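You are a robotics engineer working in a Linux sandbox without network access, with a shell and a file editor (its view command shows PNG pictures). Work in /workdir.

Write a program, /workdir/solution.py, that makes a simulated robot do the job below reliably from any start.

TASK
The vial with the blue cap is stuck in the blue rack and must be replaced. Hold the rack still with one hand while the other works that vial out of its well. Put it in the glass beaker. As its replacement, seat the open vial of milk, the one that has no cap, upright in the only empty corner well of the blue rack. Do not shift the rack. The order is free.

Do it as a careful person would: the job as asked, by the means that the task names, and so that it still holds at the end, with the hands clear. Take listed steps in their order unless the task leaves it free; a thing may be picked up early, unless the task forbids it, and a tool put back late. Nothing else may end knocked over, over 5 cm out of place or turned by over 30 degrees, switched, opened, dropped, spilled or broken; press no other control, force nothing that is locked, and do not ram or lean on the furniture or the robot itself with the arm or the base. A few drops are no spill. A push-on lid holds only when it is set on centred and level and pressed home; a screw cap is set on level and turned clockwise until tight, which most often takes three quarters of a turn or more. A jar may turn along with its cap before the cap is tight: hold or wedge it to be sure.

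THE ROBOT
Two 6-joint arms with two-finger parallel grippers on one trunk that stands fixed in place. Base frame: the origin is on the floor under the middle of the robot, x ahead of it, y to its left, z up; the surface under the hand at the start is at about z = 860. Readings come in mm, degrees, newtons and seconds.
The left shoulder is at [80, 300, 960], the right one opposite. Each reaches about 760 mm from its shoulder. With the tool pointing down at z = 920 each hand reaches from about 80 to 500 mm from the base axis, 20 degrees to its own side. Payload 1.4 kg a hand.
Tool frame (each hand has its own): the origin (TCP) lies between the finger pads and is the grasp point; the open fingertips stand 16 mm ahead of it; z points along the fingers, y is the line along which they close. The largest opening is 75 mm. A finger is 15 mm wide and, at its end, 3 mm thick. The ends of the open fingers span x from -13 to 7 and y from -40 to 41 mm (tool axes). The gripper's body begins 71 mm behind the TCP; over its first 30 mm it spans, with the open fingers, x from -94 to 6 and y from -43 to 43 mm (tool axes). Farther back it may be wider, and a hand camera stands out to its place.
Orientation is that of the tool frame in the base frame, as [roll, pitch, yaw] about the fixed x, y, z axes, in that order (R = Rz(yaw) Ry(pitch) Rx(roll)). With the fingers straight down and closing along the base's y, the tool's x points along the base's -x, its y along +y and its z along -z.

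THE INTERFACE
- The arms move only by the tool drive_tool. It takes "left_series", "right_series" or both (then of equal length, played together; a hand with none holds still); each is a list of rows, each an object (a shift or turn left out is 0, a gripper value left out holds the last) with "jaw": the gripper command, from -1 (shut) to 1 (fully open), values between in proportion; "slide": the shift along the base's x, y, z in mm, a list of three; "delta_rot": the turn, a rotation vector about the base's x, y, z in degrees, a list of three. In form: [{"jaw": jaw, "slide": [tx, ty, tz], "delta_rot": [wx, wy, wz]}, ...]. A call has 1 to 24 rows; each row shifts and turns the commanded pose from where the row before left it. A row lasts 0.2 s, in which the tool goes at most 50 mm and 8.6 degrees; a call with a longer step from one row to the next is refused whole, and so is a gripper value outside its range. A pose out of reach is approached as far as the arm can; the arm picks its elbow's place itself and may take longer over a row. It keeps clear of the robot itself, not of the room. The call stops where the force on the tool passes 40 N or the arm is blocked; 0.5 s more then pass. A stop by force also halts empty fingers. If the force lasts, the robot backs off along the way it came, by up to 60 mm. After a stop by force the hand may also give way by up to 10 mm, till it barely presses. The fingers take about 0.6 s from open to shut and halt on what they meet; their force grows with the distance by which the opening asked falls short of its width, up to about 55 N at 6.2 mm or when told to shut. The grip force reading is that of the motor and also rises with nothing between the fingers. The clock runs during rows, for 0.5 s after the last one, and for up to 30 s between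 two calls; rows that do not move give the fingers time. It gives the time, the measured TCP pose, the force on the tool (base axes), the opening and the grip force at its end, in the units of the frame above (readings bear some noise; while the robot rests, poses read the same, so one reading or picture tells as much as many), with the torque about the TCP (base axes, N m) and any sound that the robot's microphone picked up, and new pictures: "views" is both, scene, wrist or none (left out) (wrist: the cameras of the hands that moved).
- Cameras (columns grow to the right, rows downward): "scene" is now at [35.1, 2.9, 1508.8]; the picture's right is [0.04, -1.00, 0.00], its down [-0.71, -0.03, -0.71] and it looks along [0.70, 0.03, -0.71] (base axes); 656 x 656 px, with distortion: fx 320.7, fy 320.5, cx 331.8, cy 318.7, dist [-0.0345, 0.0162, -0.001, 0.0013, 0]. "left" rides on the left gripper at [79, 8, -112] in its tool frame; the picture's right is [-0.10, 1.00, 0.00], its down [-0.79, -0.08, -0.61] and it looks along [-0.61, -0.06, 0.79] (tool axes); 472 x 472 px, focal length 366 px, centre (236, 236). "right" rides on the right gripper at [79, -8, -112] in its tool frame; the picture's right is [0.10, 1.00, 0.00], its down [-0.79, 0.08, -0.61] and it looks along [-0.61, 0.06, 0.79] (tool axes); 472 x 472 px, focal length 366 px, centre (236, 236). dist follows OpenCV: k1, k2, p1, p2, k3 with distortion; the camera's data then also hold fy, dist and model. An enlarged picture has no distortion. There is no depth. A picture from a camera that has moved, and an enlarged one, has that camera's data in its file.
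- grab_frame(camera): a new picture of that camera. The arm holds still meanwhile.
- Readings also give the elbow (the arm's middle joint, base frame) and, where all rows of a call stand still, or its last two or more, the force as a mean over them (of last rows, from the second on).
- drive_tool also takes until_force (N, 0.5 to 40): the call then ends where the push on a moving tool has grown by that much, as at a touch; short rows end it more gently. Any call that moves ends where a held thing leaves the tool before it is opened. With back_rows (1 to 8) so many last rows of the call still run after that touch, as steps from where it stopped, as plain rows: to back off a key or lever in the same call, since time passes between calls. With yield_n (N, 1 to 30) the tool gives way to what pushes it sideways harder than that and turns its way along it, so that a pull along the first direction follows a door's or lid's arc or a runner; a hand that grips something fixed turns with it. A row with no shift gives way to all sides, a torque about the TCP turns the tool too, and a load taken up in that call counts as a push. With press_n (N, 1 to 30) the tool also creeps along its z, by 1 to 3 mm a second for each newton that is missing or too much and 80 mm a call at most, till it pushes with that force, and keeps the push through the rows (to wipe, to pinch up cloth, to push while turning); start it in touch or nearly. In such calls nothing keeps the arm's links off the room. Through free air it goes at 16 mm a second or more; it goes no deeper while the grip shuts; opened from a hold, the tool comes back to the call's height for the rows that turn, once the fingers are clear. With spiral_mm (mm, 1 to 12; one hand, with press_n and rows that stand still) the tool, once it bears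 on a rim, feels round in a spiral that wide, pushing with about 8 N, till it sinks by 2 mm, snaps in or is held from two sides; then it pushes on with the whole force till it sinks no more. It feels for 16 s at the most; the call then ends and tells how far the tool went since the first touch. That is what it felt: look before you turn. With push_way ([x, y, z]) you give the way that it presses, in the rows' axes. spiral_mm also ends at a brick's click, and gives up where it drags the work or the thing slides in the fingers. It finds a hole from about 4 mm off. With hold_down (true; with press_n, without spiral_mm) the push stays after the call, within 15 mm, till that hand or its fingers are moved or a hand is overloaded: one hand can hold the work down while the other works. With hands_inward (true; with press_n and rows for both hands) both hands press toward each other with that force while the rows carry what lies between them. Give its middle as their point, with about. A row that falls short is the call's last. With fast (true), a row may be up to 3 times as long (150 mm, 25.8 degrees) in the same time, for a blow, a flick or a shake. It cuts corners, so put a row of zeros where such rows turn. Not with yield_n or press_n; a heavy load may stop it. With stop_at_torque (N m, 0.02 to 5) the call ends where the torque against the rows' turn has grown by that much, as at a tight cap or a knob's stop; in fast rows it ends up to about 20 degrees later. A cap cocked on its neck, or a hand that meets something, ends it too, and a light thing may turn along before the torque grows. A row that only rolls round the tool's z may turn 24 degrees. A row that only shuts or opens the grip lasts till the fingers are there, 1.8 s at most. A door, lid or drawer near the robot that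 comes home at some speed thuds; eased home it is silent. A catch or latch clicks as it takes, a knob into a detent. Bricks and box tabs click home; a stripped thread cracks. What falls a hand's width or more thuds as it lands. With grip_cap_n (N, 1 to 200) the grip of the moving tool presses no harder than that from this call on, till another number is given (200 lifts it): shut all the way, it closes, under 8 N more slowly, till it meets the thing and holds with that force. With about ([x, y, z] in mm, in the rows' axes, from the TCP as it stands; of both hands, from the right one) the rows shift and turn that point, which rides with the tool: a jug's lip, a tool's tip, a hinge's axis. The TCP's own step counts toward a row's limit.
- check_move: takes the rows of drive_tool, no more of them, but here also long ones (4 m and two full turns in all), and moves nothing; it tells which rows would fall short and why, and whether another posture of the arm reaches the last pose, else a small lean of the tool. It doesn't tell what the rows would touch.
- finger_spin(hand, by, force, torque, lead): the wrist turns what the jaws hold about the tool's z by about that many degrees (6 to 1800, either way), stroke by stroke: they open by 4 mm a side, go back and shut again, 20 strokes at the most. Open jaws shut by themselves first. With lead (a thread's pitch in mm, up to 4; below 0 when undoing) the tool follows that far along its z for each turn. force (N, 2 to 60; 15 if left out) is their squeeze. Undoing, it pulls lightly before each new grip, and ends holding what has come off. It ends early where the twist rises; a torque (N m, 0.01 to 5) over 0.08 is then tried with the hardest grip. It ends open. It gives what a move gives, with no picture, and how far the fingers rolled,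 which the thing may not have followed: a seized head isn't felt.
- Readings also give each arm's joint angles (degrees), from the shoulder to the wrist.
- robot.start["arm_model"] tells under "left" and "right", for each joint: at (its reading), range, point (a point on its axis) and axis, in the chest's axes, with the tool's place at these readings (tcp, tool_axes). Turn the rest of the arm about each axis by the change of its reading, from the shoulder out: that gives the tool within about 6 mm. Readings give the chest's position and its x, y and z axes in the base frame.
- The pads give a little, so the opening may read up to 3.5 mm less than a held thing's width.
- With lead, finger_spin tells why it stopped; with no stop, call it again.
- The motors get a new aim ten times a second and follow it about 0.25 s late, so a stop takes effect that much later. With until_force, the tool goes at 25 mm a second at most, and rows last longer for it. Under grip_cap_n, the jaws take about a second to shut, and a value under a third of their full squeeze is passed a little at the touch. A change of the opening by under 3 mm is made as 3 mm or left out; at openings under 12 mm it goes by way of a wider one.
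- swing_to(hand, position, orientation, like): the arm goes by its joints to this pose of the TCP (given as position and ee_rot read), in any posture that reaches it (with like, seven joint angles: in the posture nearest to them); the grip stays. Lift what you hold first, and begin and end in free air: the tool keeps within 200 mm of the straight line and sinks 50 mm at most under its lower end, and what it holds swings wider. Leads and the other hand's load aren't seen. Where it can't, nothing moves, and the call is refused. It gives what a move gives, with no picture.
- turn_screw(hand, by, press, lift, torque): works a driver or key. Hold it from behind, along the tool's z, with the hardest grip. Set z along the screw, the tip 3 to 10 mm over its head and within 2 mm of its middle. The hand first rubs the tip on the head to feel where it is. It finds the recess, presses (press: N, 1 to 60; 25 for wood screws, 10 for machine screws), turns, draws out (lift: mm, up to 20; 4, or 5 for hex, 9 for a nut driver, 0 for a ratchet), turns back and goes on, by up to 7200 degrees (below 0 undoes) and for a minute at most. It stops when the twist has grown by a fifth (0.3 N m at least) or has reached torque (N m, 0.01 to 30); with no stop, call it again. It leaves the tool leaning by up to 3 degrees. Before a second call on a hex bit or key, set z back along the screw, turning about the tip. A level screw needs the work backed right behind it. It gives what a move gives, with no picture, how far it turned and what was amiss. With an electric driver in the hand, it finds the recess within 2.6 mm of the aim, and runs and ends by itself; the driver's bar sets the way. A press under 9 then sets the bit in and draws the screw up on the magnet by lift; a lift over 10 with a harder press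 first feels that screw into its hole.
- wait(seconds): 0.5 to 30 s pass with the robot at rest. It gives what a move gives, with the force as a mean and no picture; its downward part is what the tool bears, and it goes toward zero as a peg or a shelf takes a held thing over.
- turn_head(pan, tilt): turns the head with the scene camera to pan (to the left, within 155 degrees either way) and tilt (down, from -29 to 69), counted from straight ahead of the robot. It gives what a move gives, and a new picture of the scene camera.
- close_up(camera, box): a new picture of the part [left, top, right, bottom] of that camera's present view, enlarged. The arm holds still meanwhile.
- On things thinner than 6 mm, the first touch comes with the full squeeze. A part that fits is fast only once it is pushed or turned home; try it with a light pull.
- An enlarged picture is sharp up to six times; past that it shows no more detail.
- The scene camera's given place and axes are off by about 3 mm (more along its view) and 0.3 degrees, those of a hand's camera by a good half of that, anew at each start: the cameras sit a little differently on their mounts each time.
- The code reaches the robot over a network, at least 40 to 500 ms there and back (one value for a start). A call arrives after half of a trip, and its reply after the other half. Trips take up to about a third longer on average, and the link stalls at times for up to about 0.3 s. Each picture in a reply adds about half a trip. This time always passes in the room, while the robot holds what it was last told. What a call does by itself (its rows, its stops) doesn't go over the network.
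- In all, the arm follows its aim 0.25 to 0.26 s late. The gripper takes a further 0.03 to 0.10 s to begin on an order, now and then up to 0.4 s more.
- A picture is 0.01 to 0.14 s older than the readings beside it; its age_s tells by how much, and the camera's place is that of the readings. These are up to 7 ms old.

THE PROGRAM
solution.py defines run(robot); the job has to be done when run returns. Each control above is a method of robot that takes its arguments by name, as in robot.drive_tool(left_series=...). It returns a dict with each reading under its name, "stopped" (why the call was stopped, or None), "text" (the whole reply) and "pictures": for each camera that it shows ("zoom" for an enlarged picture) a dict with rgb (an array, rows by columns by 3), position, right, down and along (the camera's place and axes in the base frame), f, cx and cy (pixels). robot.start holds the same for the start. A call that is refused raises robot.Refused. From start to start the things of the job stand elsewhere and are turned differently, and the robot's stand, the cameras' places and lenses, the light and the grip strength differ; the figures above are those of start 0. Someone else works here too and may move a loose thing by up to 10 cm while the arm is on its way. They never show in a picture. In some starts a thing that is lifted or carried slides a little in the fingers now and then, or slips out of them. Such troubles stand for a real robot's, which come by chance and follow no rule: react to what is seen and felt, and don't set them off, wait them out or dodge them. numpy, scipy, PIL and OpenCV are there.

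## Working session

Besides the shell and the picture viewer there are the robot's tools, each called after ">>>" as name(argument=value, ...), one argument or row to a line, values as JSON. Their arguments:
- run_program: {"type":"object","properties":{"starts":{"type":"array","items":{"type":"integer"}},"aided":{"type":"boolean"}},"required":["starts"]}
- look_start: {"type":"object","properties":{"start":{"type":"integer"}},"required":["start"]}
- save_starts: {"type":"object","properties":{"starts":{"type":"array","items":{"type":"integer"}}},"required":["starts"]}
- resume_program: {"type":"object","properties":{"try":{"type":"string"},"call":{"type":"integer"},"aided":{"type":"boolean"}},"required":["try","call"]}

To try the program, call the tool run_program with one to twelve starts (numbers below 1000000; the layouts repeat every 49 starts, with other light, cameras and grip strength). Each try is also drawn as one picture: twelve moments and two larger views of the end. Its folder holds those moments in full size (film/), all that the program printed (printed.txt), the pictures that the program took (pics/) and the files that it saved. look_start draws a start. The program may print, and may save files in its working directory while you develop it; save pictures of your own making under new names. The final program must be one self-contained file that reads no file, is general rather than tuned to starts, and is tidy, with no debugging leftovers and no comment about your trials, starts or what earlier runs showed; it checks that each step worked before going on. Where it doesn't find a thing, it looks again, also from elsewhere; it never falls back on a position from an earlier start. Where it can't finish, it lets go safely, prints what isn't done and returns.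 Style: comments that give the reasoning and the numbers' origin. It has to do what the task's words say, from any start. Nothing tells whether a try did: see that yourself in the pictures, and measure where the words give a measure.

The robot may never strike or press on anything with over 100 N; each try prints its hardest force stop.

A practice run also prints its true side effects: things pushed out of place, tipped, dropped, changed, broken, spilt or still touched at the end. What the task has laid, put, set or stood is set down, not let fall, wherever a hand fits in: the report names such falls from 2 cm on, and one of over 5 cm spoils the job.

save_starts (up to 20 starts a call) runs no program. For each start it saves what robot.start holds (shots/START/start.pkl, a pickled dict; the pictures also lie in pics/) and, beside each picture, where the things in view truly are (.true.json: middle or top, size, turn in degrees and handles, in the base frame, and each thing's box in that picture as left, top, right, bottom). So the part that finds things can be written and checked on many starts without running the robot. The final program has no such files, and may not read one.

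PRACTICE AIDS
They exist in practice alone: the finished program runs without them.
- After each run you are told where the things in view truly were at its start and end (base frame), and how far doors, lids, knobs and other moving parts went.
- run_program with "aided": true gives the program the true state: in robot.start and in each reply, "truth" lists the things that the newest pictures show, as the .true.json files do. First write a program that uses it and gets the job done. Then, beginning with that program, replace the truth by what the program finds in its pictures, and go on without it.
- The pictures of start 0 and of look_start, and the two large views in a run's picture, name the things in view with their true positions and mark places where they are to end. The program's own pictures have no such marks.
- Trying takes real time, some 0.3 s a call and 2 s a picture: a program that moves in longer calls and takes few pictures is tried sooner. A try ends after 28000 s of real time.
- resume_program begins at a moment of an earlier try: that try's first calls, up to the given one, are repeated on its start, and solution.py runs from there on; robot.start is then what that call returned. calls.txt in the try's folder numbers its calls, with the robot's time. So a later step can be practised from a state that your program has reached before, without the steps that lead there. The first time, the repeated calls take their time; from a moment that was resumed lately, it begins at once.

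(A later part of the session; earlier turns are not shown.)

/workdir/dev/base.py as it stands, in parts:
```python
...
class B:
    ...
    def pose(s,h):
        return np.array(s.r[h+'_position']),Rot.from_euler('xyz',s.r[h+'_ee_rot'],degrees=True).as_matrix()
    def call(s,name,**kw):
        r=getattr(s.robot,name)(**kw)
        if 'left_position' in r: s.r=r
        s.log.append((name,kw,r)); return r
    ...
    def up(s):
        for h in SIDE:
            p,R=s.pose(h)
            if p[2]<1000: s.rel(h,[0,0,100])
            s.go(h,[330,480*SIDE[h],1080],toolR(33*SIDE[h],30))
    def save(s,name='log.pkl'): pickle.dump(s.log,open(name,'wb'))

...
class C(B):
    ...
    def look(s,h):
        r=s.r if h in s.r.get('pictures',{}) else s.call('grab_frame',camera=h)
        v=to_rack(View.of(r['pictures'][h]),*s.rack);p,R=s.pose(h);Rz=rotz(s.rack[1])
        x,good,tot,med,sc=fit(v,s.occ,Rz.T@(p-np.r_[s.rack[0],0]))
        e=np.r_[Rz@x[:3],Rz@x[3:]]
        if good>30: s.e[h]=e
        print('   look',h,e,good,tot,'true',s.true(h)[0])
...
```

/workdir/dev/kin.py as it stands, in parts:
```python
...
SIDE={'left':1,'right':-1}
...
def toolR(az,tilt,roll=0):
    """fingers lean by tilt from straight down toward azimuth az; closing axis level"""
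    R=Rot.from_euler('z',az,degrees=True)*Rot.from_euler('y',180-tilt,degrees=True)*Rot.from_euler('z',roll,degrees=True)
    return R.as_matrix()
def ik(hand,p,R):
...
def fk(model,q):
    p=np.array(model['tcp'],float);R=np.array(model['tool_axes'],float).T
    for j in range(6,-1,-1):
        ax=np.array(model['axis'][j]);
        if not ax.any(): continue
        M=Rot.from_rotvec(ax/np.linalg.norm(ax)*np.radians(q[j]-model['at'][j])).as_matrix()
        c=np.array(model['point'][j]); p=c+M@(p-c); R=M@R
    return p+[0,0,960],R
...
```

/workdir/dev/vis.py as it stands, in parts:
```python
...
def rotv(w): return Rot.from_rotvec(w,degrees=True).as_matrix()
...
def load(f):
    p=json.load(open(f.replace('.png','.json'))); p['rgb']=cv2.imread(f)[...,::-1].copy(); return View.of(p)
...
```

>>> run_program(
  starts=[11],
  aided=true,
)

```text
start 11: the program ran to its end; ended at 66 s after 33 calls; force stops 1, the hardest at 40 N; side effects: rack tray5 is still touched; spare vial/cap is still touched; picture: runs/009_start11/film.png
truly, at the start (base frame, mm): sample rack middle [526.0, 164.0, 903.0], turned -93.0 degrees; lab beaker middle [521.0, -163.0, 907.0], turned -88.0 degrees; spare vial middle [439.0, -78.0, 898.0], turned 169.0 degrees; sample vial middle [465.0, 328.0, 923.0], turned -3.0 degrees; vial cap middle [465.0, 328.0, 958.0], turned -3.0 degrees; vial cap middle [456.0, 144.0, 958.0], turned -3.0 degrees; sample vial middle [600.0, 276.0, 923.0], turned -3.0 degrees; sample vial middle [603.0, 322.0, 923.0], turned -3.0 degrees; sample vial middle [598.0, 230.0, 923.0], turned -3.0 degrees; vial cap middle [600.0, 276.0, 958.0], turned -3.0 degrees; vial cap middle [603.0, 322.0, 958.0], turned -3.0 degrees; vial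 cap middle [598.0, 230.0, 958.0], turned -3.0 degrees; sample vial middle [596.0, 184.0, 923.0], turned -3.0 degrees; vial cap middle [596.0, 184.0, 958.0], turned -3.0 degrees; mixer switch middle [648.0, -90.0, 896.0], turned to 0.0 degrees (shut 0.0, open 60.0); sample vial middle [594.0, 138.0, 923.0], turned -3.0 degrees
truly, at the end (base frame, mm): sample rack middle [528.0, 167.0, 903.0], turned -94.0 degrees; spare vial middle [455.0, 148.0, 960.0], turned -7.0 degrees; lab beaker middle [521.0, -163.0, 907.0], turned -88.0 degrees; spare vial middle [439.0, -78.0, 898.0], turned 169.0 degrees; vial cap middle [455.0, 147.0, 994.0], turned -7.0 degrees; vial cap middle [586.0, 1.0, 958.0], turned -3.0 degrees; vial cap middle [589.0, 47.0, 958.0], turned -4.0 degrees; sample vial middle [586.0, 1.0, 923.0], turned -3.0 degrees; sample vial middle [589.0, 47.0, 923.0], turned -4.0 degrees; vial cap middle [592.0, 93.0, 958.0], turned -4.0 degrees; sample vial middle [592.0, 93.0, 923.0], turned -4.0 degrees; vial cap middle [596.0, 139.0, 958.0], turned -4.0 degrees; vial cap middle [599.0, 185.0, 958.0], turned -4.0 degrees; sample vial middle [596.0, 139.0, 923.0], turned -4.0 degrees; sample vial middle [599.0, 185.0, 923.0], turned -4.0 degrees; vial cap middle [602.0, 231.0, 958.0], turned -4.0 degrees
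truly, parts that move: mixer switch turns from 0 (shut) to 60 (open) degrees: 0 at the start, 0 to 0 on the way, 0 at the end; right bay front latch turns from 0 (shut) to 90 (open) degrees: 90 at the start, 90 to 90 on the way, 90 at the end; right bench drawer slides from 0 (shut) to 360 (open) mm: 0 at the start, 0 to 0 on the way, 0 at the end; count button slides from 0 (shut) to 3 (open) mm: -0 at the start, -0 to -0 on the way, -0 at the end
[521.0, -163.0, 907.0] -88.0 0       spare vial [439.0, -78.0, 898.0] 169.0 0
 57.0 l  [459.8, 139.7, 990.0] [178.9, 22.6, 159.4] F [-3.5, 1.1, -2.6] M [0.0, -0.09, 0.05] gap 38.6 54.5 
 57.0 r  [470.9, 39.0, 966.5] [178.0, 40.3, -143.4] F [-0.1, -0.3, 0.7] M [-0.06, 0.07, -0.02] gap 0.0 39.7 
   look left [ 0.1 -0.  -7.4  0.9  2.   0.8] 142 340 true [459.9 139.7 982.6]
       sample rack [528.0, 167.0, 903.0] -94.0 0       spare vial [456.0, 148.0, 948.0] -7.0 3       lab beaker [521.0, -163.0, 907.0] -88.0 0       spare vial [439.0, -78.0, 898.0] 169.0 0
 59.2 l  [459.6, 139.4, 992.9] [178.9, 22.6, 159.3] F [-4.3, 1.6, -2.4] M [-0.01, -0.12, 0.04] gap 38.6 54.7 
 59.2 r  [470.9, 39.0, 966.5] [178.0, 40.3, -143.4] F [0.2, -0.7, 1.2] M [-0.01, 0.06, 0.01] gap 0.0 40.1 
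   look left [ 0.2  0.3 -7.5  0.9  1.9  0.9] 144 342 true [459.8 139.7 985.4]
       sample rack [528.0, 167.0, 903.0] -94.0 0       spare vial [456.0, 148.0, 950.0] -7.0 3       lab beaker [521.0, -163.0, 907.0] -88.0 0       spare vial [439.0, -78.0, 898.0] 169.0 0
 61.2 l  [459.8, 140.0, 996.0] [178.9, 22.7, 159.4] F [-4.7, 1.5, -2.7] M [0.02, -0.12, 0.05] gap 38.6 54.7 
 61.2 r  [471.1, 39.0, 966.1] [178.0, 40.3, -143.4] F [1.0, -0.8, 1.0] M [-0.01, 0.11, -0.03] gap 0.0 39.6 
   look left [ 0.3 -0.3 -8.   0.9  1.7  0.9] 125 343 true [460.1 139.7 988. ]
       sample rack [528.0, 167.0, 903.0] -94.0 0       spare vial [456.0, 148.0, 954.0] -7.0 3       lab beaker [521.0, -163.0, 907.0] -88.0 0       spare vial [439.0, -78.0, 898.0] 169.0 0
 63.3 l  [459.5, 139.6, 998.6] [178.9, 22.6, 159.3] F [-4.3, 1.1, -2.8] M [0.05, -0.13, 0.02] gap 38.6 54.5 
 63.3 r  [471.1, 39.0, 966.1] [178.0, 40.3, -143.4] F [0.6, -0.5, 1.1] M [-0.02, 0.07, -0.02] gap 0.0 39.4 
   look left [ 0.1 -0.  -8.   0.9  1.8  0.9] 137 346 true [459.6 139.6 990.6]
       sample rack [528.0, 167.0, 903.0] -94.0 0       spare vial [456.0, 148.0, 956.0] -7.0 3       lab beaker [521.0, -163.0, 907.0] -88.0 0       spare vial [439.0, -78.0, 898.0] 169.0 0
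 65.4 l  [459.6, 139.8, 1001.7] [178.9, 22.5, 159.3] F [-4.2, 0.8, -2.9] M [0.0, -0.1, 0.01] gap 38.6 55.4 
 65.4 r  [471.1, 39.0, 966.1] [178.0, 40.3, -143.4] F [0.4, -0.8, 0.8] M [0.02, 0.09, 0.01] gap 0.0 39.2 
   look left [ 0.2 -0.1 -7.9  1.   1.8  1. ] 131 347 true [459.8 139.7 993.8]
       sample rack [528.0, 167.0, 903.0] -94.0 0       spare vial [455.0, 148.0, 960.0] -7.0 3       lab beaker [521.0, -163.0, 907.0] -88.0 0       spare vial [439.0, -78.0, 898.0] 169.0 0
```

```bash
cd /workdir; cut -c1-190 runs/009_start11/printed.txt | head -75
```

```text
  1.3 l  [306.1, 300.3, 982.4] [179.8, -0.3, 179.7] F [-0.1, -0.8, -3.7] M [0.01, -0.1, 0.0] gap 75.0 0.0 
  3.4 l  [329.3, 478.5, 1080.1] [179.6, 29.7, -147.6] F [-2.4, -1.1, -4.9] M [0.02, 0.03, 0.04] gap 75.0 0.1 
  4.9 r  [400.3, -295.2, 980.7] [179.5, -0.2, -179.3] F [-3.0, -0.5, -2.6] M [-0.01, -0.02, 0.06] gap 75.0 0.1 
  6.9 r  [328.1, -481.4, 1079.6] [-179.7, 30.0, 146.9] F [4.6, -3.1, 5.7] M [0.01, 0.1, -0.03] gap 75.0 0.1 
 10.6 r  [465.8, 25.2, 1033.6] [-180.0, 33.3, -141.8] F [-9.1, -7.8, -6.4] M [0.02, -0.11, -0.04] gap 0.0 39.4 
   look right [ 2.1 -9.7 -8.8 -1.9  1.5 -1.5] 341 469 true [ 467.9   15.5 1024.8]
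 12.4 r  [467.2, 31.3, 973.3] [179.2, 33.2, -140.4] F [10.6, 6.9, 3.7] M [-0.07, 0.07, -0.07] gap 0.0 39.6 
 13.6 r  [464.0, 30.2, 971.4] [179.2, 33.5, -140.4] F [5.0, 3.4, 1.5] M [-0.07, 0.0, -0.04] gap 0.0 39.4 
   look right [  2.6 -11.   -9.1  -2.1   1.7  -1.5] 238 403 true [466.6  19.2 962.3]
 16.9 l  [459.7, 144.7, 1034.6] [-179.6, 21.5, 159.7] F [-7.0, 3.5, -5.6] M [-0.02, -0.09, 0.02] gap 75.0 0.1 
   look left [ 1.5  3.4 -7.7  1.   1.7 -0.3] 183 367 true [ 461.2  148.1 1026.9]
 18.6 l  [456.5, 142.5, 993.9] [-179.8, 21.7, 159.2] F [6.2, -0.8, 3.2] M [-0.11, 0.15, -0.02] gap 74.9 0.0 
   look left [ 2.3  5.7 -8.4  0.9  1.8 -0.3] 154 348 true [458.8 148.2 985.5]
 20.1 r  [463.1, 29.2, 968.5] [179.5, 33.7, -140.2] F [3.5, 1.9, -0.1] M [0.06, -0.01, 0.02] gap 0.0 39.3 
 21.4 r  [462.9, 29.7, 968.7] [179.7, 33.7, -140.4] F [-5.6, -6.6, -5.4] M [0.23, -0.06, 0.06] gap 0.0 39.6 
 22.7 r  [463.6, 31.7, 970.9] [179.7, 34.3, -140.5] F [4.4, 0.2, 0.3] M [0.21, 0.11, 0.06] gap 0.0 39.4 
   look right [  2.4 -12.   -9.2  -2.3   1.9  -1.6] 201 398 true [466.   19.7 961.7]
 25.2 r  [470.5, 41.0, 965.4] [179.4, 39.2, -140.6] F [2.4, 0.3, 6.5] M [0.21, 0.04, 0.07] gap 0.0 39.4 
, tilt: [8.3, 56.4]
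   look right [  2.9 -11.9  -8.4  -2.1   1.8  -1.7] 182 340 true [473.4  29.1 957. ]
 26.9 l  [459.6, 143.1, 988.5] [179.9, 23.9, 159.6] F [5.6, 3.1, 7.1] M [-0.54, -0.1, 0.08] gap 74.6 0.0 
 28.5 l  [460.1, 141.6, 986.9] [-179.7, 24.5, 159.9] F [-0.6, 7.1, 4.8] M [-0.94, -0.06, 0.16] gap 74.4 0.1 
   look left [ 2.9  7.3 -7.   1.   1.6 -0. ] 141 340 true [463.  148.9 979.9]
 30.3 l  [462.0, 138.1, 984.6] [-179.0, 25.4, 160.3] F [4.2, 7.1, 11.5] M [-1.25, -0.18, 0.17] gap 74.3 0.0 
 31.8 l  [462.0, 138.6, 980.1] [-179.3, 25.0, 160.2] F [-1.4, 11.0, 11.9] M [-1.73, -0.19, 0.28] gap 74.1 0.1 
 33.6 l  [460.3, 140.8, 960.5] [178.4, 22.1, 160.1] F [2.4, -1.0, 2.2] M [0.13, -0.07, 0.1] gap 75.0 0.2 stopped in row 2 (left hand): the force on the tool passed its limit at 40 N (the rea
   look left [ 2.9  6.2 -8.   1.   1.9 -0.4] 105 311 true [463.2 147.  952.5]
 35.4 l  [461.0, 139.2, 965.8] [178.6, 22.6, 159.5] F [4.6, -1.8, 3.9] M [0.09, 0.09, 0.05] gap 38.7 55.5 
   look left [ 0.1  0.6 -7.   0.9  2.1  0.9] 130 319 true [461.1 139.8 958.8]
       sample rack [528.0, 167.0, 903.0] -94.0 0       spare vial [457.0, 148.0, 923.0] -7.0 3       lab beaker [521.0, -163.0, 907.0] -88.0 0       spare vial [439.0, -78.0, 898.0] 169.0 0
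 37.8 l  [461.1, 139.3, 966.0] [178.7, 22.7, 159.4] F [2.2, -0.9, 2.8] M [0.03, -0.02, 0.07] gap 38.6 54.8 
 37.8 r  [471.0, 38.7, 966.5] [178.0, 40.3, -143.5] F [1.2, -0.2, 0.4] M [0.0, 0.09, -0.01] gap 0.0 39.3 
   look left [-0.1  0.1 -7.5  0.9  2.1  0.9] 131 319 true [461.  139.4 958.5]
       sample rack [528.0, 167.0, 903.0] -94.0 0       spare vial [457.0, 148.0, 924.0] -7.0 3       lab beaker [521.0, -163.0, 907.0] -88.0 0       spare vial [439.0, -78.0, 898.0] 169.0 0
 39.9 l  [460.7, 138.9, 966.1] [178.7, 22.6, 159.4] F [-1.2, 0.4, -1.4] M [0.03, -0.1, 0.06] gap 38.6 54.6 
 39.9 r  [471.0, 38.8, 966.5] [178.0, 40.3, -143.4] F [0.4, -0.5, 0.6] M [-0.01, 0.1, -0.03] gap 0.0 39.2 
   look left [ 0.   0.5 -7.5  1.   2.1  1. ] 127 319 true [460.7 139.4 958.6]
       sample rack [528.0, 167.0, 903.0] -94.0 0       spare vial [457.0, 148.0, 924.0] -7.0 3       lab beaker [521.0, -163.0, 907.0] -88.0 0       spare vial [439.0, -78.0, 898.0] 169.0 0
 42.0 l  [460.5, 139.2, 967.3] [178.7, 22.6, 159.4] F [-2.1, 1.2, -0.8] M [0.02, -0.12, 0.04] gap 38.6 55.2 
 42.0 r  [470.9, 38.8, 966.5] [178.0, 40.3, -143.4] F [0.4, 0.9, 0.8] M [-0.03, 0.07, -0.04] gap 0.0 39.6 
   look left [ 0.3  0.4 -7.6  1.   2.1  1. ] 126 320 true [460.8 139.6 959.7]
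       sample rack [528.0, 167.0, 903.0] -94.0 0       spare vial [457.0, 148.0, 925.0] -7.0 3       lab beaker [521.0, -163.0, 907.0] -88.0 0       spare vial [439.0, -78.0, 898.0] 169.0 0
 44.2 l  [460.1, 139.1, 971.5] [178.7, 22.6, 159.3] F [-3.3, 1.5, -1.4] M [0.04, -0.09, 0.05] gap 38.6 55.1 
 44.2 r  [470.9, 38.8, 966.5] [178.0, 40.3, -143.4] F [0.4, 0.5, 0.9] M [-0.02, 0.09, -0.02] gap 0.0 39.7 
   look left [ 0.   0.5 -7.3  0.9  2.1  0.9] 127 324 true [460.1 139.6 964.2]
       sample rack [528.0, 167.0, 903.0] -94.0 0       spare vial [456.0, 148.0, 929.0] -7.0 3       lab beaker [521.0, -163.0, 907.0] -88.0 0       spare vial [439.0, -78.0, 898.0] 169.0 0
 46.4 l  [460.3, 139.3, 974.0] [178.8, 22.6, 159.4] F [-3.6, 1.5, -2.2] M [0.02, -0.09, 0.04] gap 38.6 54.6 
 46.4 r  [470.9, 38.9, 966.5] [178.0, 40.3, -143.4] F [0.7, -0.4, 0.5] M [0.0, 0.06, -0.01] gap 0.0 39.6 
   look left [-0.   0.3 -7.6  0.9  2.1  0.8] 137 325 true [460.3 139.6 966.4]
       sample rack [528.0, 167.0, 903.0] -94.0 0       spare vial [456.0, 148.0, 932.0] -7.0 3       lab beaker [521.0, -163.0, 907.0] -88.0 0       spare vial [439.0, -78.0, 898.0] 169.0 0
 48.5 l  [460.0, 139.2, 977.3] [178.8, 22.6, 159.3] F [-3.2, 1.1, -2.0] M [0.03, -0.12, 0.04] gap 38.6 55.2 
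 48.5 r  [470.9, 38.9, 966.5] [178.0, 40.3, -143.4] F [-0.4, 0.2, 0.5] M [-0.01, 0.11, -0.02] gap 0.0 39.6 
   look left [ 0.5  0.5 -7.6  0.8  2.   0.8] 134 330 true [460.5 139.7 969.7]
       sample rack [528.0, 167.0, 903.0] -94.0 0       spare vial [456.0, 148.0, 935.0] -7.0 3       lab beaker [521.0, -163.0, 907.0] -88.0 0       spare vial [439.0, -78.0, 898.0] 169.0 0
 50.6 l  [460.1, 139.6, 979.9] [178.8, 22.6, 159.4] F [-2.1, 1.6, -2.5] M [0.05, -0.09, 0.02] gap 38.6 54.8 
 50.6 r  [470.9, 38.9, 966.5] [178.0, 40.3, -143.4] F [0.1, 0.5, 1.0] M [-0.01, 0.05, -0.03] gap 0.0 40.3 
   look left [ 0.4  0.  -7.7  0.9  2.   0.8] 135 332 true [460.5 139.6 972.2]
       sample rack [528.0, 167.0, 903.0] -94.0 0       spare vial [456.0, 148.0, 937.0] -7.0 3       lab beaker [521.0, -163.0, 907.0] -88.0 0       spare vial [439.0, -78.0, 898.0] 169.0 0
 52.8 l  [459.9, 139.2, 983.5] [178.8, 22.6, 159.3] F [-3.6, 1.9, -1.8] M [0.02, -0.09, 0.04] gap 38.6 54.6 
 52.8 r  [470.9, 39.0, 966.5] [178.0, 40.3, -143.4] F [0.5, 0.1, 1.7] M [0.01, 0.05, -0.01] gap 0.0 39.2 
   look left [ 0.4  0.4 -7.8  1.   1.9  0.9] 136 335 true [460.3 139.6 975.7]
       sample rack [528.0, 167.0, 903.0] -94.0 0       spare vial [456.0, 148.0, 941.0] -7.0 3       lab beaker [521.0, -163.0, 907.0] -88.0 0       spare vial [439.0, -78.0, 898.0] 169.0 0
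 54.9 l  [459.7, 139.5, 986.1] [178.8, 22.7, 159.4] F [-4.5, 1.1, -2.7] M [0.06, -0.16, 0.07] gap 38.6 54.2 
 54.9 r  [470.9, 39.0, 966.5] [178.0, 40.3, -143.4] F [0.1, 0.0, 1.1] M [-0.01, 0.12, -0.02] gap 0.0 39.6 
   look left [-0.1  0.3 -7.2  1.   2.1  0.9] 141 336 true [459.6 139.8 978.9]
       sample rack [528.0, 167.0, 903.0] -94.0 0       spare vial [456.0, 148.0, 944.0] -7.0 3       lab beaker [521.0, -163.0, 907.0] -88.0 0       spare vial [439.0, -78.0, 898.0] 169.0 0
 57.0 l  [459.8, 139.7, 990.0] [178.9, 22.6, 159.4] F [-3.5, 1.1, -2.6] M [0.0, -0.09, 0.05] gap 38.6 54.5 
 57.0 r  [470.9, 39.0, 966.5] [178.0, 40.3, -143.4] F [-0.1, -0.3, 0.7] M [-0.06, 0.07, -0.02] gap 0.0 39.7 
   look left [ 0.1 -0.  -7.4  0.9  2.   0.8] 142 340 true [459.9 139.7 982.6]
       sample rack [528.0, 167.0, 903.0] -94.0 0       spare vial [456.0, 148.0, 948.0] -7.0 3       lab beaker [521.0, -163.0, 907.0] -88.0 0       spare vial [439.0, -78.0, 898.0] 169.0 0
 59.2 l  [459.6, 139.4, 992.9] [178.9, 22.6, 159.3] F [-4.3, 1.6, -2.4] M [-0.01, -0.12, 0.04] gap 38.6 54.7 
 59.2 r  [470.9, 39.0, 966.5] [178.0, 40.3, -143.4] F [0.2, -0.7, 1.2] M [-0.01, 0.06, 0.01] gap 0.0 40.1 
   look left [ 0.2  0.3 -7.5  0.9  1.9  0.9] 144 342 true [459.8 139.7 985.4]
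       sample rack [528.0, 167.0, 903.0] -94.0 0       spare vial [456.0, 148.0, 950.0] -7.0 3       lab beaker [521.0, -163.0, 907.0] -88.0 0       spare vial [439.0, -78.0, 898.0] 169.0 0
 61.2 l  [459.8, 140.0, 996.0] [178.9, 22.7, 159.4] F [-4.7, 1.5, -2.7] M [0.02, -0.12, 0.05] gap 38.6 54.7 
```

View /workdir/runs/009_start11/film.png

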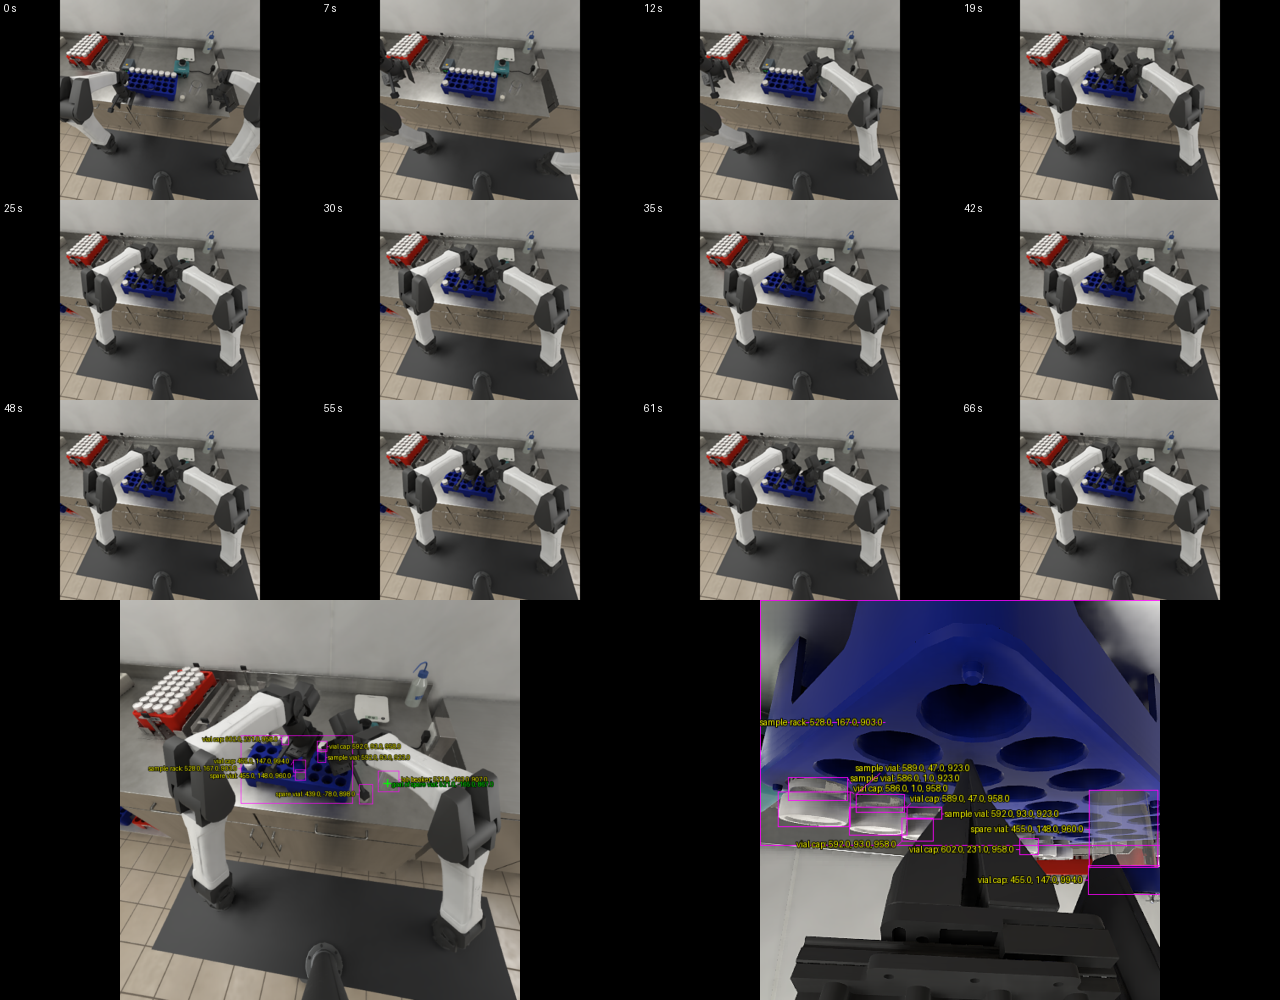

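```bash
cd /workdir; grep -o 'stopped in row 2.*' runs/009_start11/printed.txt; cat > dev/t3.py <<'E'
import sys,glob,time,pickle; sys.path.insert(0,'dev')
from vis import *
from kin import *
np.set_printoptions(precision=2,suppress=True,linewidth=200)
log=pickle.load(open(sys.argv[1]+'/log.pkl','rb'))
st=pickle.load(open('shots/11/start.pkl','rb'))
def jac(model,q):
    p,R=fk(model,q);J=[]
    for j in (0,1,3,4,5,6):
        d=np.zeros(7);d[j]=0.01;p2,R2=fk(model,q+d);J.append(np.r_[(p2-p)/1000,Rot.from_matrix(R2@R.T).as_rotvec()]/np.radians(0.01))
    return np.array(J).T
for h in SIDE:
    model=st['arm_model'][h];p=np.array(st[h+'_position']);R=Rot.from_euler('xyz',st[h+'_ee_rot'],degrees=True).as_matrix()
    D=[];T=[]
    for name,kw,r in log:
        if name!='drive_tool' or h+'_series' not in kw: continue
        if r['stopped'] or 'press_n' in kw: break
        for row in kw[h+'_series']:
            p=p+row.get('slide',[0,0,0]);R=rotv(row.get('delta_rot',[0,0,0]))@R
        q=np.array(r[h+'_joint angles']);qc=ik(h,p,R)
        tau=jac(model,q).T@np.r_[r[h+'_ft_force'],r[h+'_moment']]
        d=np.delete(qc-q,2);print(h[0],d,tau);D.append(d);T.append(tau)
    D=np.radians(D);T=np.array(T)
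    if len(D)>5:
      for j in range(6):
        c=np.polyfit(D[:,j],T[:,j],1);print(j,c,np.std(T[:,j]-np.polyval(c,D[:,j])))
E
python3 dev/t3.py runs/008_start11;python3 dev/t3.py runs/009_start11
```

```text
stopped in row 2 (left hand): the force on the tool passed its limit at 40 N (the readings are from after the stop); the commanded pose is now the measured one
l [ 0.07 -0.42 -0.35 -0.13 -0.   -0.03] [ 0.2   0.68  1.32  0.39 -0.13  0.04]
l [-0.04 -0.23 -0.3  -0.57 -0.08  0.44] [-0.15  1.13  1.86  1.01  0.1   0.01]
r [-0.31 -0.98  0.24  0.15 -0.   -0.21] [-0.08  1.1   1.48  0.6   0.07 -0.06]
r [-0.04 -0.36 -0.33 -0.   -0.18 -0.26] [ 0.27 -1.05 -2.55 -1.63 -0.04  0.06]
r [-0.25  1.02 -1.17  1.19 -0.54 -0.59] [-0.06  2.33  3.11  3.02  0.11  0.1 ]
r [ 0.2  -0.41 -0.25 -0.14 -0.34 -0.27] [-0.47 -1.26 -2.69 -2.87  0.16 -0.1 ]
r [-0.24 -0.07 -0.43  0.32  0.24  0.01] [-0.19  2.27  3.39  2.95  0.   -0.15]
r [-0.14 -0.15 -0.49  0.52 -0.26 -0.52] [ 0.61 -0.27 -1.06 -1.2  -0.16  0.04]
r [ 0.3   0.8  -0.17  0.09  0.39  0.31] [-0.19 -1.31 -2.48 -2.05  0.04 -0.14]
r [ 0.31 -0.97  1.25 -0.56  0.13  0.02] [ 0.16 -0.06 -0.62 -0.46  0.02  0.06]
r [ 0.41  0.35  0.1  -1.04 -0.07  0.3 ] [ 1.    0.13  1.59  0.9  -0.86  0.09]
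r [ 0.22  0.54 -0.19 -0.66 -0.44  0.42] [ 0.36  0.25  1.18  0.59 -0.59 -0.03]
r [ 0.23  0.25  0.02 -0.35 -0.18  0.34] [ 0.68  0.02  0.4   0.15 -0.29 -0.1 ]
r [ 0.17 -0.11  0.26  0.14  0.09  0.03] [-0.1   0.14 -0.11 -0.09  0.16 -0.02]
r [ 0.37 -0.43  0.31 -0.43  0.49 -0.2 ] [-1.26  0.07 -0.85 -0.5   0.57 -0.13]
r [ 0.33 -0.63  0.34 -0.91  0.37 -0.24] [-0.35  0.35  0.13  0.03  0.1  -0.  ]
r [ 0.23 -0.66  0.33 -0.29  0.24 -0.16] [-0.48  0.59 -0.36 -0.27  0.44 -0.05]
r [ 0.07 -0.76  0.29 -0.2   0.19  0.25] [-0.33  0.41  0.08 -0.04  0.18 -0.05]
r [ 0.03 -0.65  0.11  0.33 -0.05 -0.34] [-1.06 -0.02 -1.87 -1.05  0.87 -0.2 ]
r [ 0.11 -0.47 -0.09  0.33 -0.06 -0.56] [-0.78 -0.09 -1.67 -0.97  0.68 -0.22]
0 [-4.28 -0.12] 0.5708001761776752
1 [10.69  0.24] 0.9442962907998946
2 [-47.92  -0.16] 1.7096488401585475
3 [28.18 -0.12] 1.428951741075906
4 [27.85  0.08] 0.3771971857447173
5 [ 0.49 -0.05] 0.09444153541728076
l [ 0.07 -0.42 -0.35 -0.03 -0.   -0.03] [ 0.2   0.74  0.69 -0.24 -0.13  0.04]
l [-0.05 -0.33 -0.05 -0.83 -0.08  0.43] [-0.17  1.19  1.94  1.01  0.12  0.  ]
l [ 0.02  0.29 -0.4   0.71 -0.1  -0.66] [-0.33  1.62  2.75  2.04  0.15 -0.03]
l [ 0.26 -0.42  0.5   0.29 -0.18 -0.62] [-0.64 -1.   -2.11 -1.51  0.1  -0.02]
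l [ 1.26  0.3   1.7  -0.09 -1.72 -0.45] [-2.2  -3.08 -3.36 -1.66  0.43  0.05]
l [ 1.85  1.58  1.78  0.92 -1.9  -0.85] [-2.9  -2.45 -1.2   0.07  0.35  0.22]
l [ 2.57  3.33  2.27  2.21 -1.83 -1.51] [-3.7  -5.35 -4.53 -1.65  0.42  0.27]
l [ 3.32  4.95  2.29  3.84 -1.88 -2.13] [-4.48 -5.84 -3.34 -0.28  0.32  0.48]
0 [-77.77  -0.2 ] 0.231870998926336
1 [-71.56  -0.32] 1.3744025649153988
2 [-117.4     0.84] 1.1449493996322362
3 [-8.74 -0.15] 1.2300766493433775
4 [-10.63   0.04] 0.08104149614132855
5 [-11.05  -0.01] 0.08650911364718143
r [-0.31 -0.98  0.24  0.15 -0.   -0.21] [-0.1   0.75  1.17  0.59  0.09 -0.08]
r [-0.29 -0.14 -0.73  0.38 -0.51 -0.2 ] [-0.03 -0.98 -2.53 -1.66  0.05 -0.  ]
r [-0.34  0.14  0.53  0.13 -0.64 -0.52] [-0.25  2.22  3.51  3.21  0.13 -0.02]
r [ 0.04 -1.29  2.03 -1.14 -0.38 -0.22] [-0.77 -1.61 -3.66 -3.09  0.27 -0.01]
r [ 0.4  -1.42  1.08 -0.89  0.12  0.03] [-0.32 -0.64 -1.7  -1.45  0.16 -0.02]
r [ 0.75 -1.35  0.43 -2.38 -0.19  0.58] [-0.37  0.04 -0.82 -0.91  0.08 -0.03]
r [ 0.97 -1.41  0.29 -3.05 -0.4   0.68] [-0.75  2.44  3.45  2.24  0.11 -0.04]
r [ 1.12 -1.31  0.16 -3.49 -0.73  0.6 ] [-1.32 -0.16 -0.88 -0.87  0.21 -0.04]
0 [-31.21  -0.33] 0.2640086261189524
1 [29.8   0.76] 1.3288635338424162
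2 [-52.24   0.28] 2.3915736699351435
3 [ 2.01 -0.2 ] 1.9720333002902823
4 [-3.06  0.12] 0.06558332876559478
5 [-0.58 -0.03] 0.02222835596679917
```

```bash
cd /workdir; cat >> dev/base.py <<'E'

class D(C):
    """tracks the commanded pose"""
    def __init__(s,robot):
        super().__init__(robot); s.cmd={h:list(s.pose(h)) for h in SIDE}
    def show(s,h,tag=''):
        r=s.r;p,R=s.pose(h);qc=ik(h,*s.cmd[h]);q=np.array(r[h+'_joint angles'])
        print('%5.1f'%r['time'],h[0],tag,p,'err',p-s.cmd[h][0],'dq',np.round(np.delete(q-qc,2),1) if qc is not None else None,'F',r[h+'_ft_force'],'M',r[h+'_moment'],'gap',r[h+'_finger_gap'],r[h+'_grasp_force'],r['stopped'] or '')
    def rows(s,h,rows,tag='',**kw):
        for row in rows:
            s.cmd[h][0]=s.cmd[h][0]+row.get('slide',[0,0,0]); s.cmd[h][1]=rotv(row.get('delta_rot',[0,0,0]))@s.cmd[h][1]
        r=s.call('drive_tool',**{h+'_series':rows},**kw)
        if r['stopped']: s.cmd[h]=list(s.pose(h))
        s.show(h,tag); return r
    def rel(s,h,d=(0,0,0),w=(0,0,0),step=40,jaw=None,n=None,tail=0,**kw):
        d=np.array(d,float);w=np.array(w,float)
        n=n or max(1,int(np.ceil(max(np.linalg.norm(d)/step,np.linalg.norm(w)/8))))
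        rows=[{'slide':(d/n).tolist(),'delta_rot':(w/n).tolist()} for _ in range(n)]+[{} for _ in range(tail)]
        if jaw is not None: rows[0]['jaw']=jaw
        return s.rows(h,rows,tag=str(d) if np.linalg.norm(d)<45 else '',**kw)
    def go(s,h,p,R,**kw):
        p0,R0=s.cmd[h]; q=ik(h,p,R)
        assert q is not None and abs(q[4])<88 and abs(q[6])<118,(p,q)
        return s.rel(h,np.array(p)-p0,Rot.from_matrix(R@R0.T).as_rotvec(degrees=True),**kw)
E
cat > solution.py <<'E'
import sys; sys.path.insert(0,'/workdir/dev')
from base import *
def run(robot):
    b=D(robot); b.up(); h='left'
    b.go(h,[600,150,1060],toolR(-15,45))
    for i in range(3): b.call('wait',seconds=1); b.show(h,'wait')
    b.look(h)
    b.rel(h,[0,0,-40],views='wrist');b.look(h)
    for i in range(2): b.rel(h)
    b.call('wait',seconds=2); b.show(h,'wait')
    for d in ([0,0,1],[0,0,-1],[1,0,0],[-1,0,0],[0,1,0],[0,-1,0]):
        for i in range(5): b.rel(h,2*np.array(d))
        b.look(h)
    for ax in range(3):
        rows=[];x=0
        for a in (10,-8,6,-5,4,-3,2,-1,0):
            d=[0,0,0];d[ax]=a-x;x=a;rows.append({'slide':d})
        b.rows(h,rows,'dither')
    b.look(h)
    for st in (40,10,4):
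        b.rel(h,[0,0,40],step=st);b.rel(h,[0,0,-40],step=st)
        b.rel(h,[-40,0,0],step=st);b.rel(h,[40,0,0],step=st)
    b.save()
E
```

```text
(no output)
```

>>> run_program(
  starts=[11],
  aided=true,
)

```text
start 11: the program ran to its end; ended at 92 s after 65 calls; force stops 0; side effects: none; picture: runs/010_start11/film.png
truly, at the start (base frame, mm): sample rack middle [526.0, 164.0, 903.0], turned -93.0 degrees; lab beaker middle [521.0, -163.0, 907.0], turned -88.0 degrees; spare vial middle [439.0, -78.0, 898.0], turned 169.0 degrees; sample vial middle [465.0, 328.0, 923.0], turned -3.0 degrees; vial cap middle [465.0, 328.0, 958.0], turned -3.0 degrees; vial cap middle [456.0, 144.0, 958.0], turned -3.0 degrees; sample vial middle [600.0, 276.0, 923.0], turned -3.0 degrees; sample vial middle [603.0, 322.0, 923.0], turned -3.0 degrees; sample vial middle [598.0, 230.0, 923.0], turned -3.0 degrees; vial cap middle [600.0, 276.0, 958.0], turned -3.0 degrees; vial cap middle [603.0, 322.0, 958.0], turned -3.0 degrees; vial cap middle [598.0, 230.0, 958.0], turned -3.0 degrees; sample vial middle [596.0, 184.0, 923.0], turned -3.0 degrees; vial cap middle [596.0, 184.0, 958.0], turned -3.0 degrees; mixer switch middle [648.0, -90.0, 896.0], turned to 0.0 degrees (shut 0.0, open 60.0); sample vial middle [594.0, 138.0, 923.0], turned -3.0 degrees
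truly, at the end (base frame, mm): sample rack middle [526.0, 164.0, 903.0], turned -93.0 degrees; lab beaker middle [521.0, -163.0, 907.0], turned -88.0 degrees; spare vial middle [439.0, -78.0, 898.0], turned 169.0 degrees; vial cap middle [594.0, 138.0, 958.0], turned -3.0 degrees; vial cap middle [596.0, 184.0, 958.0], turned -3.0 degrees; vial cap middle [592.0, 92.0, 958.0], turned -3.0 degrees; vial cap middle [598.0, 230.0, 958.0], turned -3.0 degrees; sample vial middle [594.0, 138.0, 923.0], turned -3.0 degrees; sample vial middle [596.0, 184.0, 923.0], turned -3.0 degrees; sample vial middle [592.0, 92.0, 923.0], turned -3.0 degrees; vial cap middle [590.0, 46.0, 958.0], turned -3.0 degrees; sample vial middle [598.0, 230.0, 923.0], turned -3.0 degrees; vial cap middle [600.0, 276.0, 958.0], turned -3.0 degrees; sample vial middle [590.0, 46.0, 923.0], turned -3.0 degrees; vial cap middle [456.0, 144.0, 958.0], turned -3.0 degrees; sample vial middle [600.0, 276.0, 923.0], turned -3.0 degrees
truly, parts that move: mixer switch turns from 0 (shut) to 60 (open) degrees: 0 at the start, 0 to 0 on the way, 0 at the end; right bay front latch turns from 0 (shut) to 90 (open) degrees: 90 at the start, 90 to 90 on the way, 90 at the end; right bench drawer slides from 0 (shut) to 360 (open) mm: 0 at the start, 0 to 0 on the way, 0 at the end; count button slides from 0 (shut) to 3 (open) mm: -0 at the start, -0 to -0 on the way, -0 at the end
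0.8   3.  -10.1   0.8  -0.2  -0.2] 14 14 true [ 598.8  151.  1016.6]
 62.9 l dither [ 599.4  149.2 1016.9] err [-0.6 -0.8 -3.1] dq [ 0.1  0.2  0.1  0.1 -0.1  0.1] F [-3.1, 2.3, -2.1] M [0.0, -0.06, -0.03] gap 75.0 0.0 
 65.6 l dither [ 599.8  150.1 1015.9] err [-0.2  0.1 -4.1] dq [-0.   0.1  0.5 -0.3 -0.   0.1] F [-3.2, 0.6, -2.0] M [-0.05, -0.03, 0.01] gap 75.0 0.0 
 68.2 l dither [ 599.6  149.5 1016.5] err [-0.4 -0.5 -3.5] dq [ 0.1  0.1  0.5 -0.3 -0.   0.1] F [0.3, -0.3, -2.7] M [-0.01, -0.04, -0.02] gap 75.0 0.1 
   look left [-0.2  3.1 -9.8  0.7 -0.3 -0.3] 13 14 true [ 599.6  149.5 1016.5]
 70.1 l [ 0.  0. 40.] [ 599.2  150.1 1066.4] err [-0.8  0.1  6.4] dq [-0.  -1.3  1.4 -1.2 -0.   0.1] F [-10.2, 1.6, -5.8] M [-0.04, -0.04, -0.03] gap 75.0 0.0 
 71.2 l [  0.   0. -40.] [ 597.7  149.2 1006.7] err [ -2.3  -0.8 -13.3] dq [ 0.2  0.6  1.3 -0.3  0.1  0.2] F [11.1, -2.8, 3.1] M [0.0, 0.11, -0.04] gap 75.0 0.1 
 72.3 l [-40.   0.   0.] [ 557.   149.3 1015.2] err [-3.  -0.7 -4.8] dq [ 0.2 -0.4  1.3 -0.5 -0.   0.1] F [8.6, -1.9, 2.5] M [0.0, 0.12, -0.08] gap 75.0 0.0 
 73.4 l [40.  0.  0.] [ 595.8  146.9 1025.2] err [-4.2 -3.1  5.2] dq [ 0.5 -1.6  1.8 -1.   0.5  0.6] F [-11.6, 2.7, -4.4] M [-0.02, -0.1, 0.12] gap 75.0 0.1 
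 75.0 l [ 0.  0. 40.] [ 598.7  148.6 1065.7] err [-1.3 -1.4  5.7] dq [ 0.3 -0.6  0.  -0.1  0.4  0.5] F [-13.2, 3.7, -6.5] M [-0.01, -0.11, 0.07] gap 75.0 0.1 
 76.8 l [  0.   0. -40.] [ 599.1  149.2 1015.2] err [-0.9 -0.8 -4.8] dq [ 0.2  0.5 -0.2  0.5  0.4  0.5] F [6.4, -1.5, 4.1] M [0.08, 0.06, 0.0] gap 75.0 0.0 
 78.5 l [-40.   0.   0.] [ 560.3  148.7 1014.2] err [ 0.3 -1.3 -5.8] dq [ 0.1  0.9 -0.5  0.6 -0.1  0.1] F [8.2, -1.4, 2.4] M [0.01, 0.07, -0.03] gap 75.0 0.1 
 80.2 l [40.  0.  0.] [ 597.8  148.7 1023.1] err [-2.2 -1.3  3.1] dq [ 0.3 -1.1  1.5 -1.   0.5  0.6] F [-7.1, 1.3, -3.8] M [0.01, -0.09, 0.08] gap 75.0 0.0 
 83.1 l [ 0.  0. 40.] [ 599.6  149.3 1064.2] err [-0.4 -0.7  4.2] dq [ 0.2 -0.8  0.8 -0.7  0.4  0.4] F [-10.2, 3.0, -6.1] M [-0.02, -0.11, 0.02] gap 75.0 0.0 
 86.0 l [  0.   0. -40.] [ 598.7  150.3 1013.4] err [-1.3  0.3 -6.6] dq [0.1 0.4 0.4 0.1 0.3 0.4] F [6.7, -2.6, 2.9] M [0.05, 0.04, 0.04] gap 75.0 0.0 
 88.9 l [-40.   0.   0.] [ 560.3  151.  1013.8] err [ 0.3  1.  -6.2] dq [-0.2  0.8 -0.3  0.5 -0.3 -0.1] F [5.6, -1.3, 2.6] M [0.03, 0.07, -0.05] gap 75.0 0.1 
 91.8 l [40.  0.  0.] [ 597.3  150.1 1024. ] err [-2.7  0.1  4. ] dq [ 0.1 -1.3  1.5 -0.9  0.3  0.4] F [-11.8, 2.4, -4.3] M [-0.01, -0.11, 0.03] gap 75.0 0.0
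```

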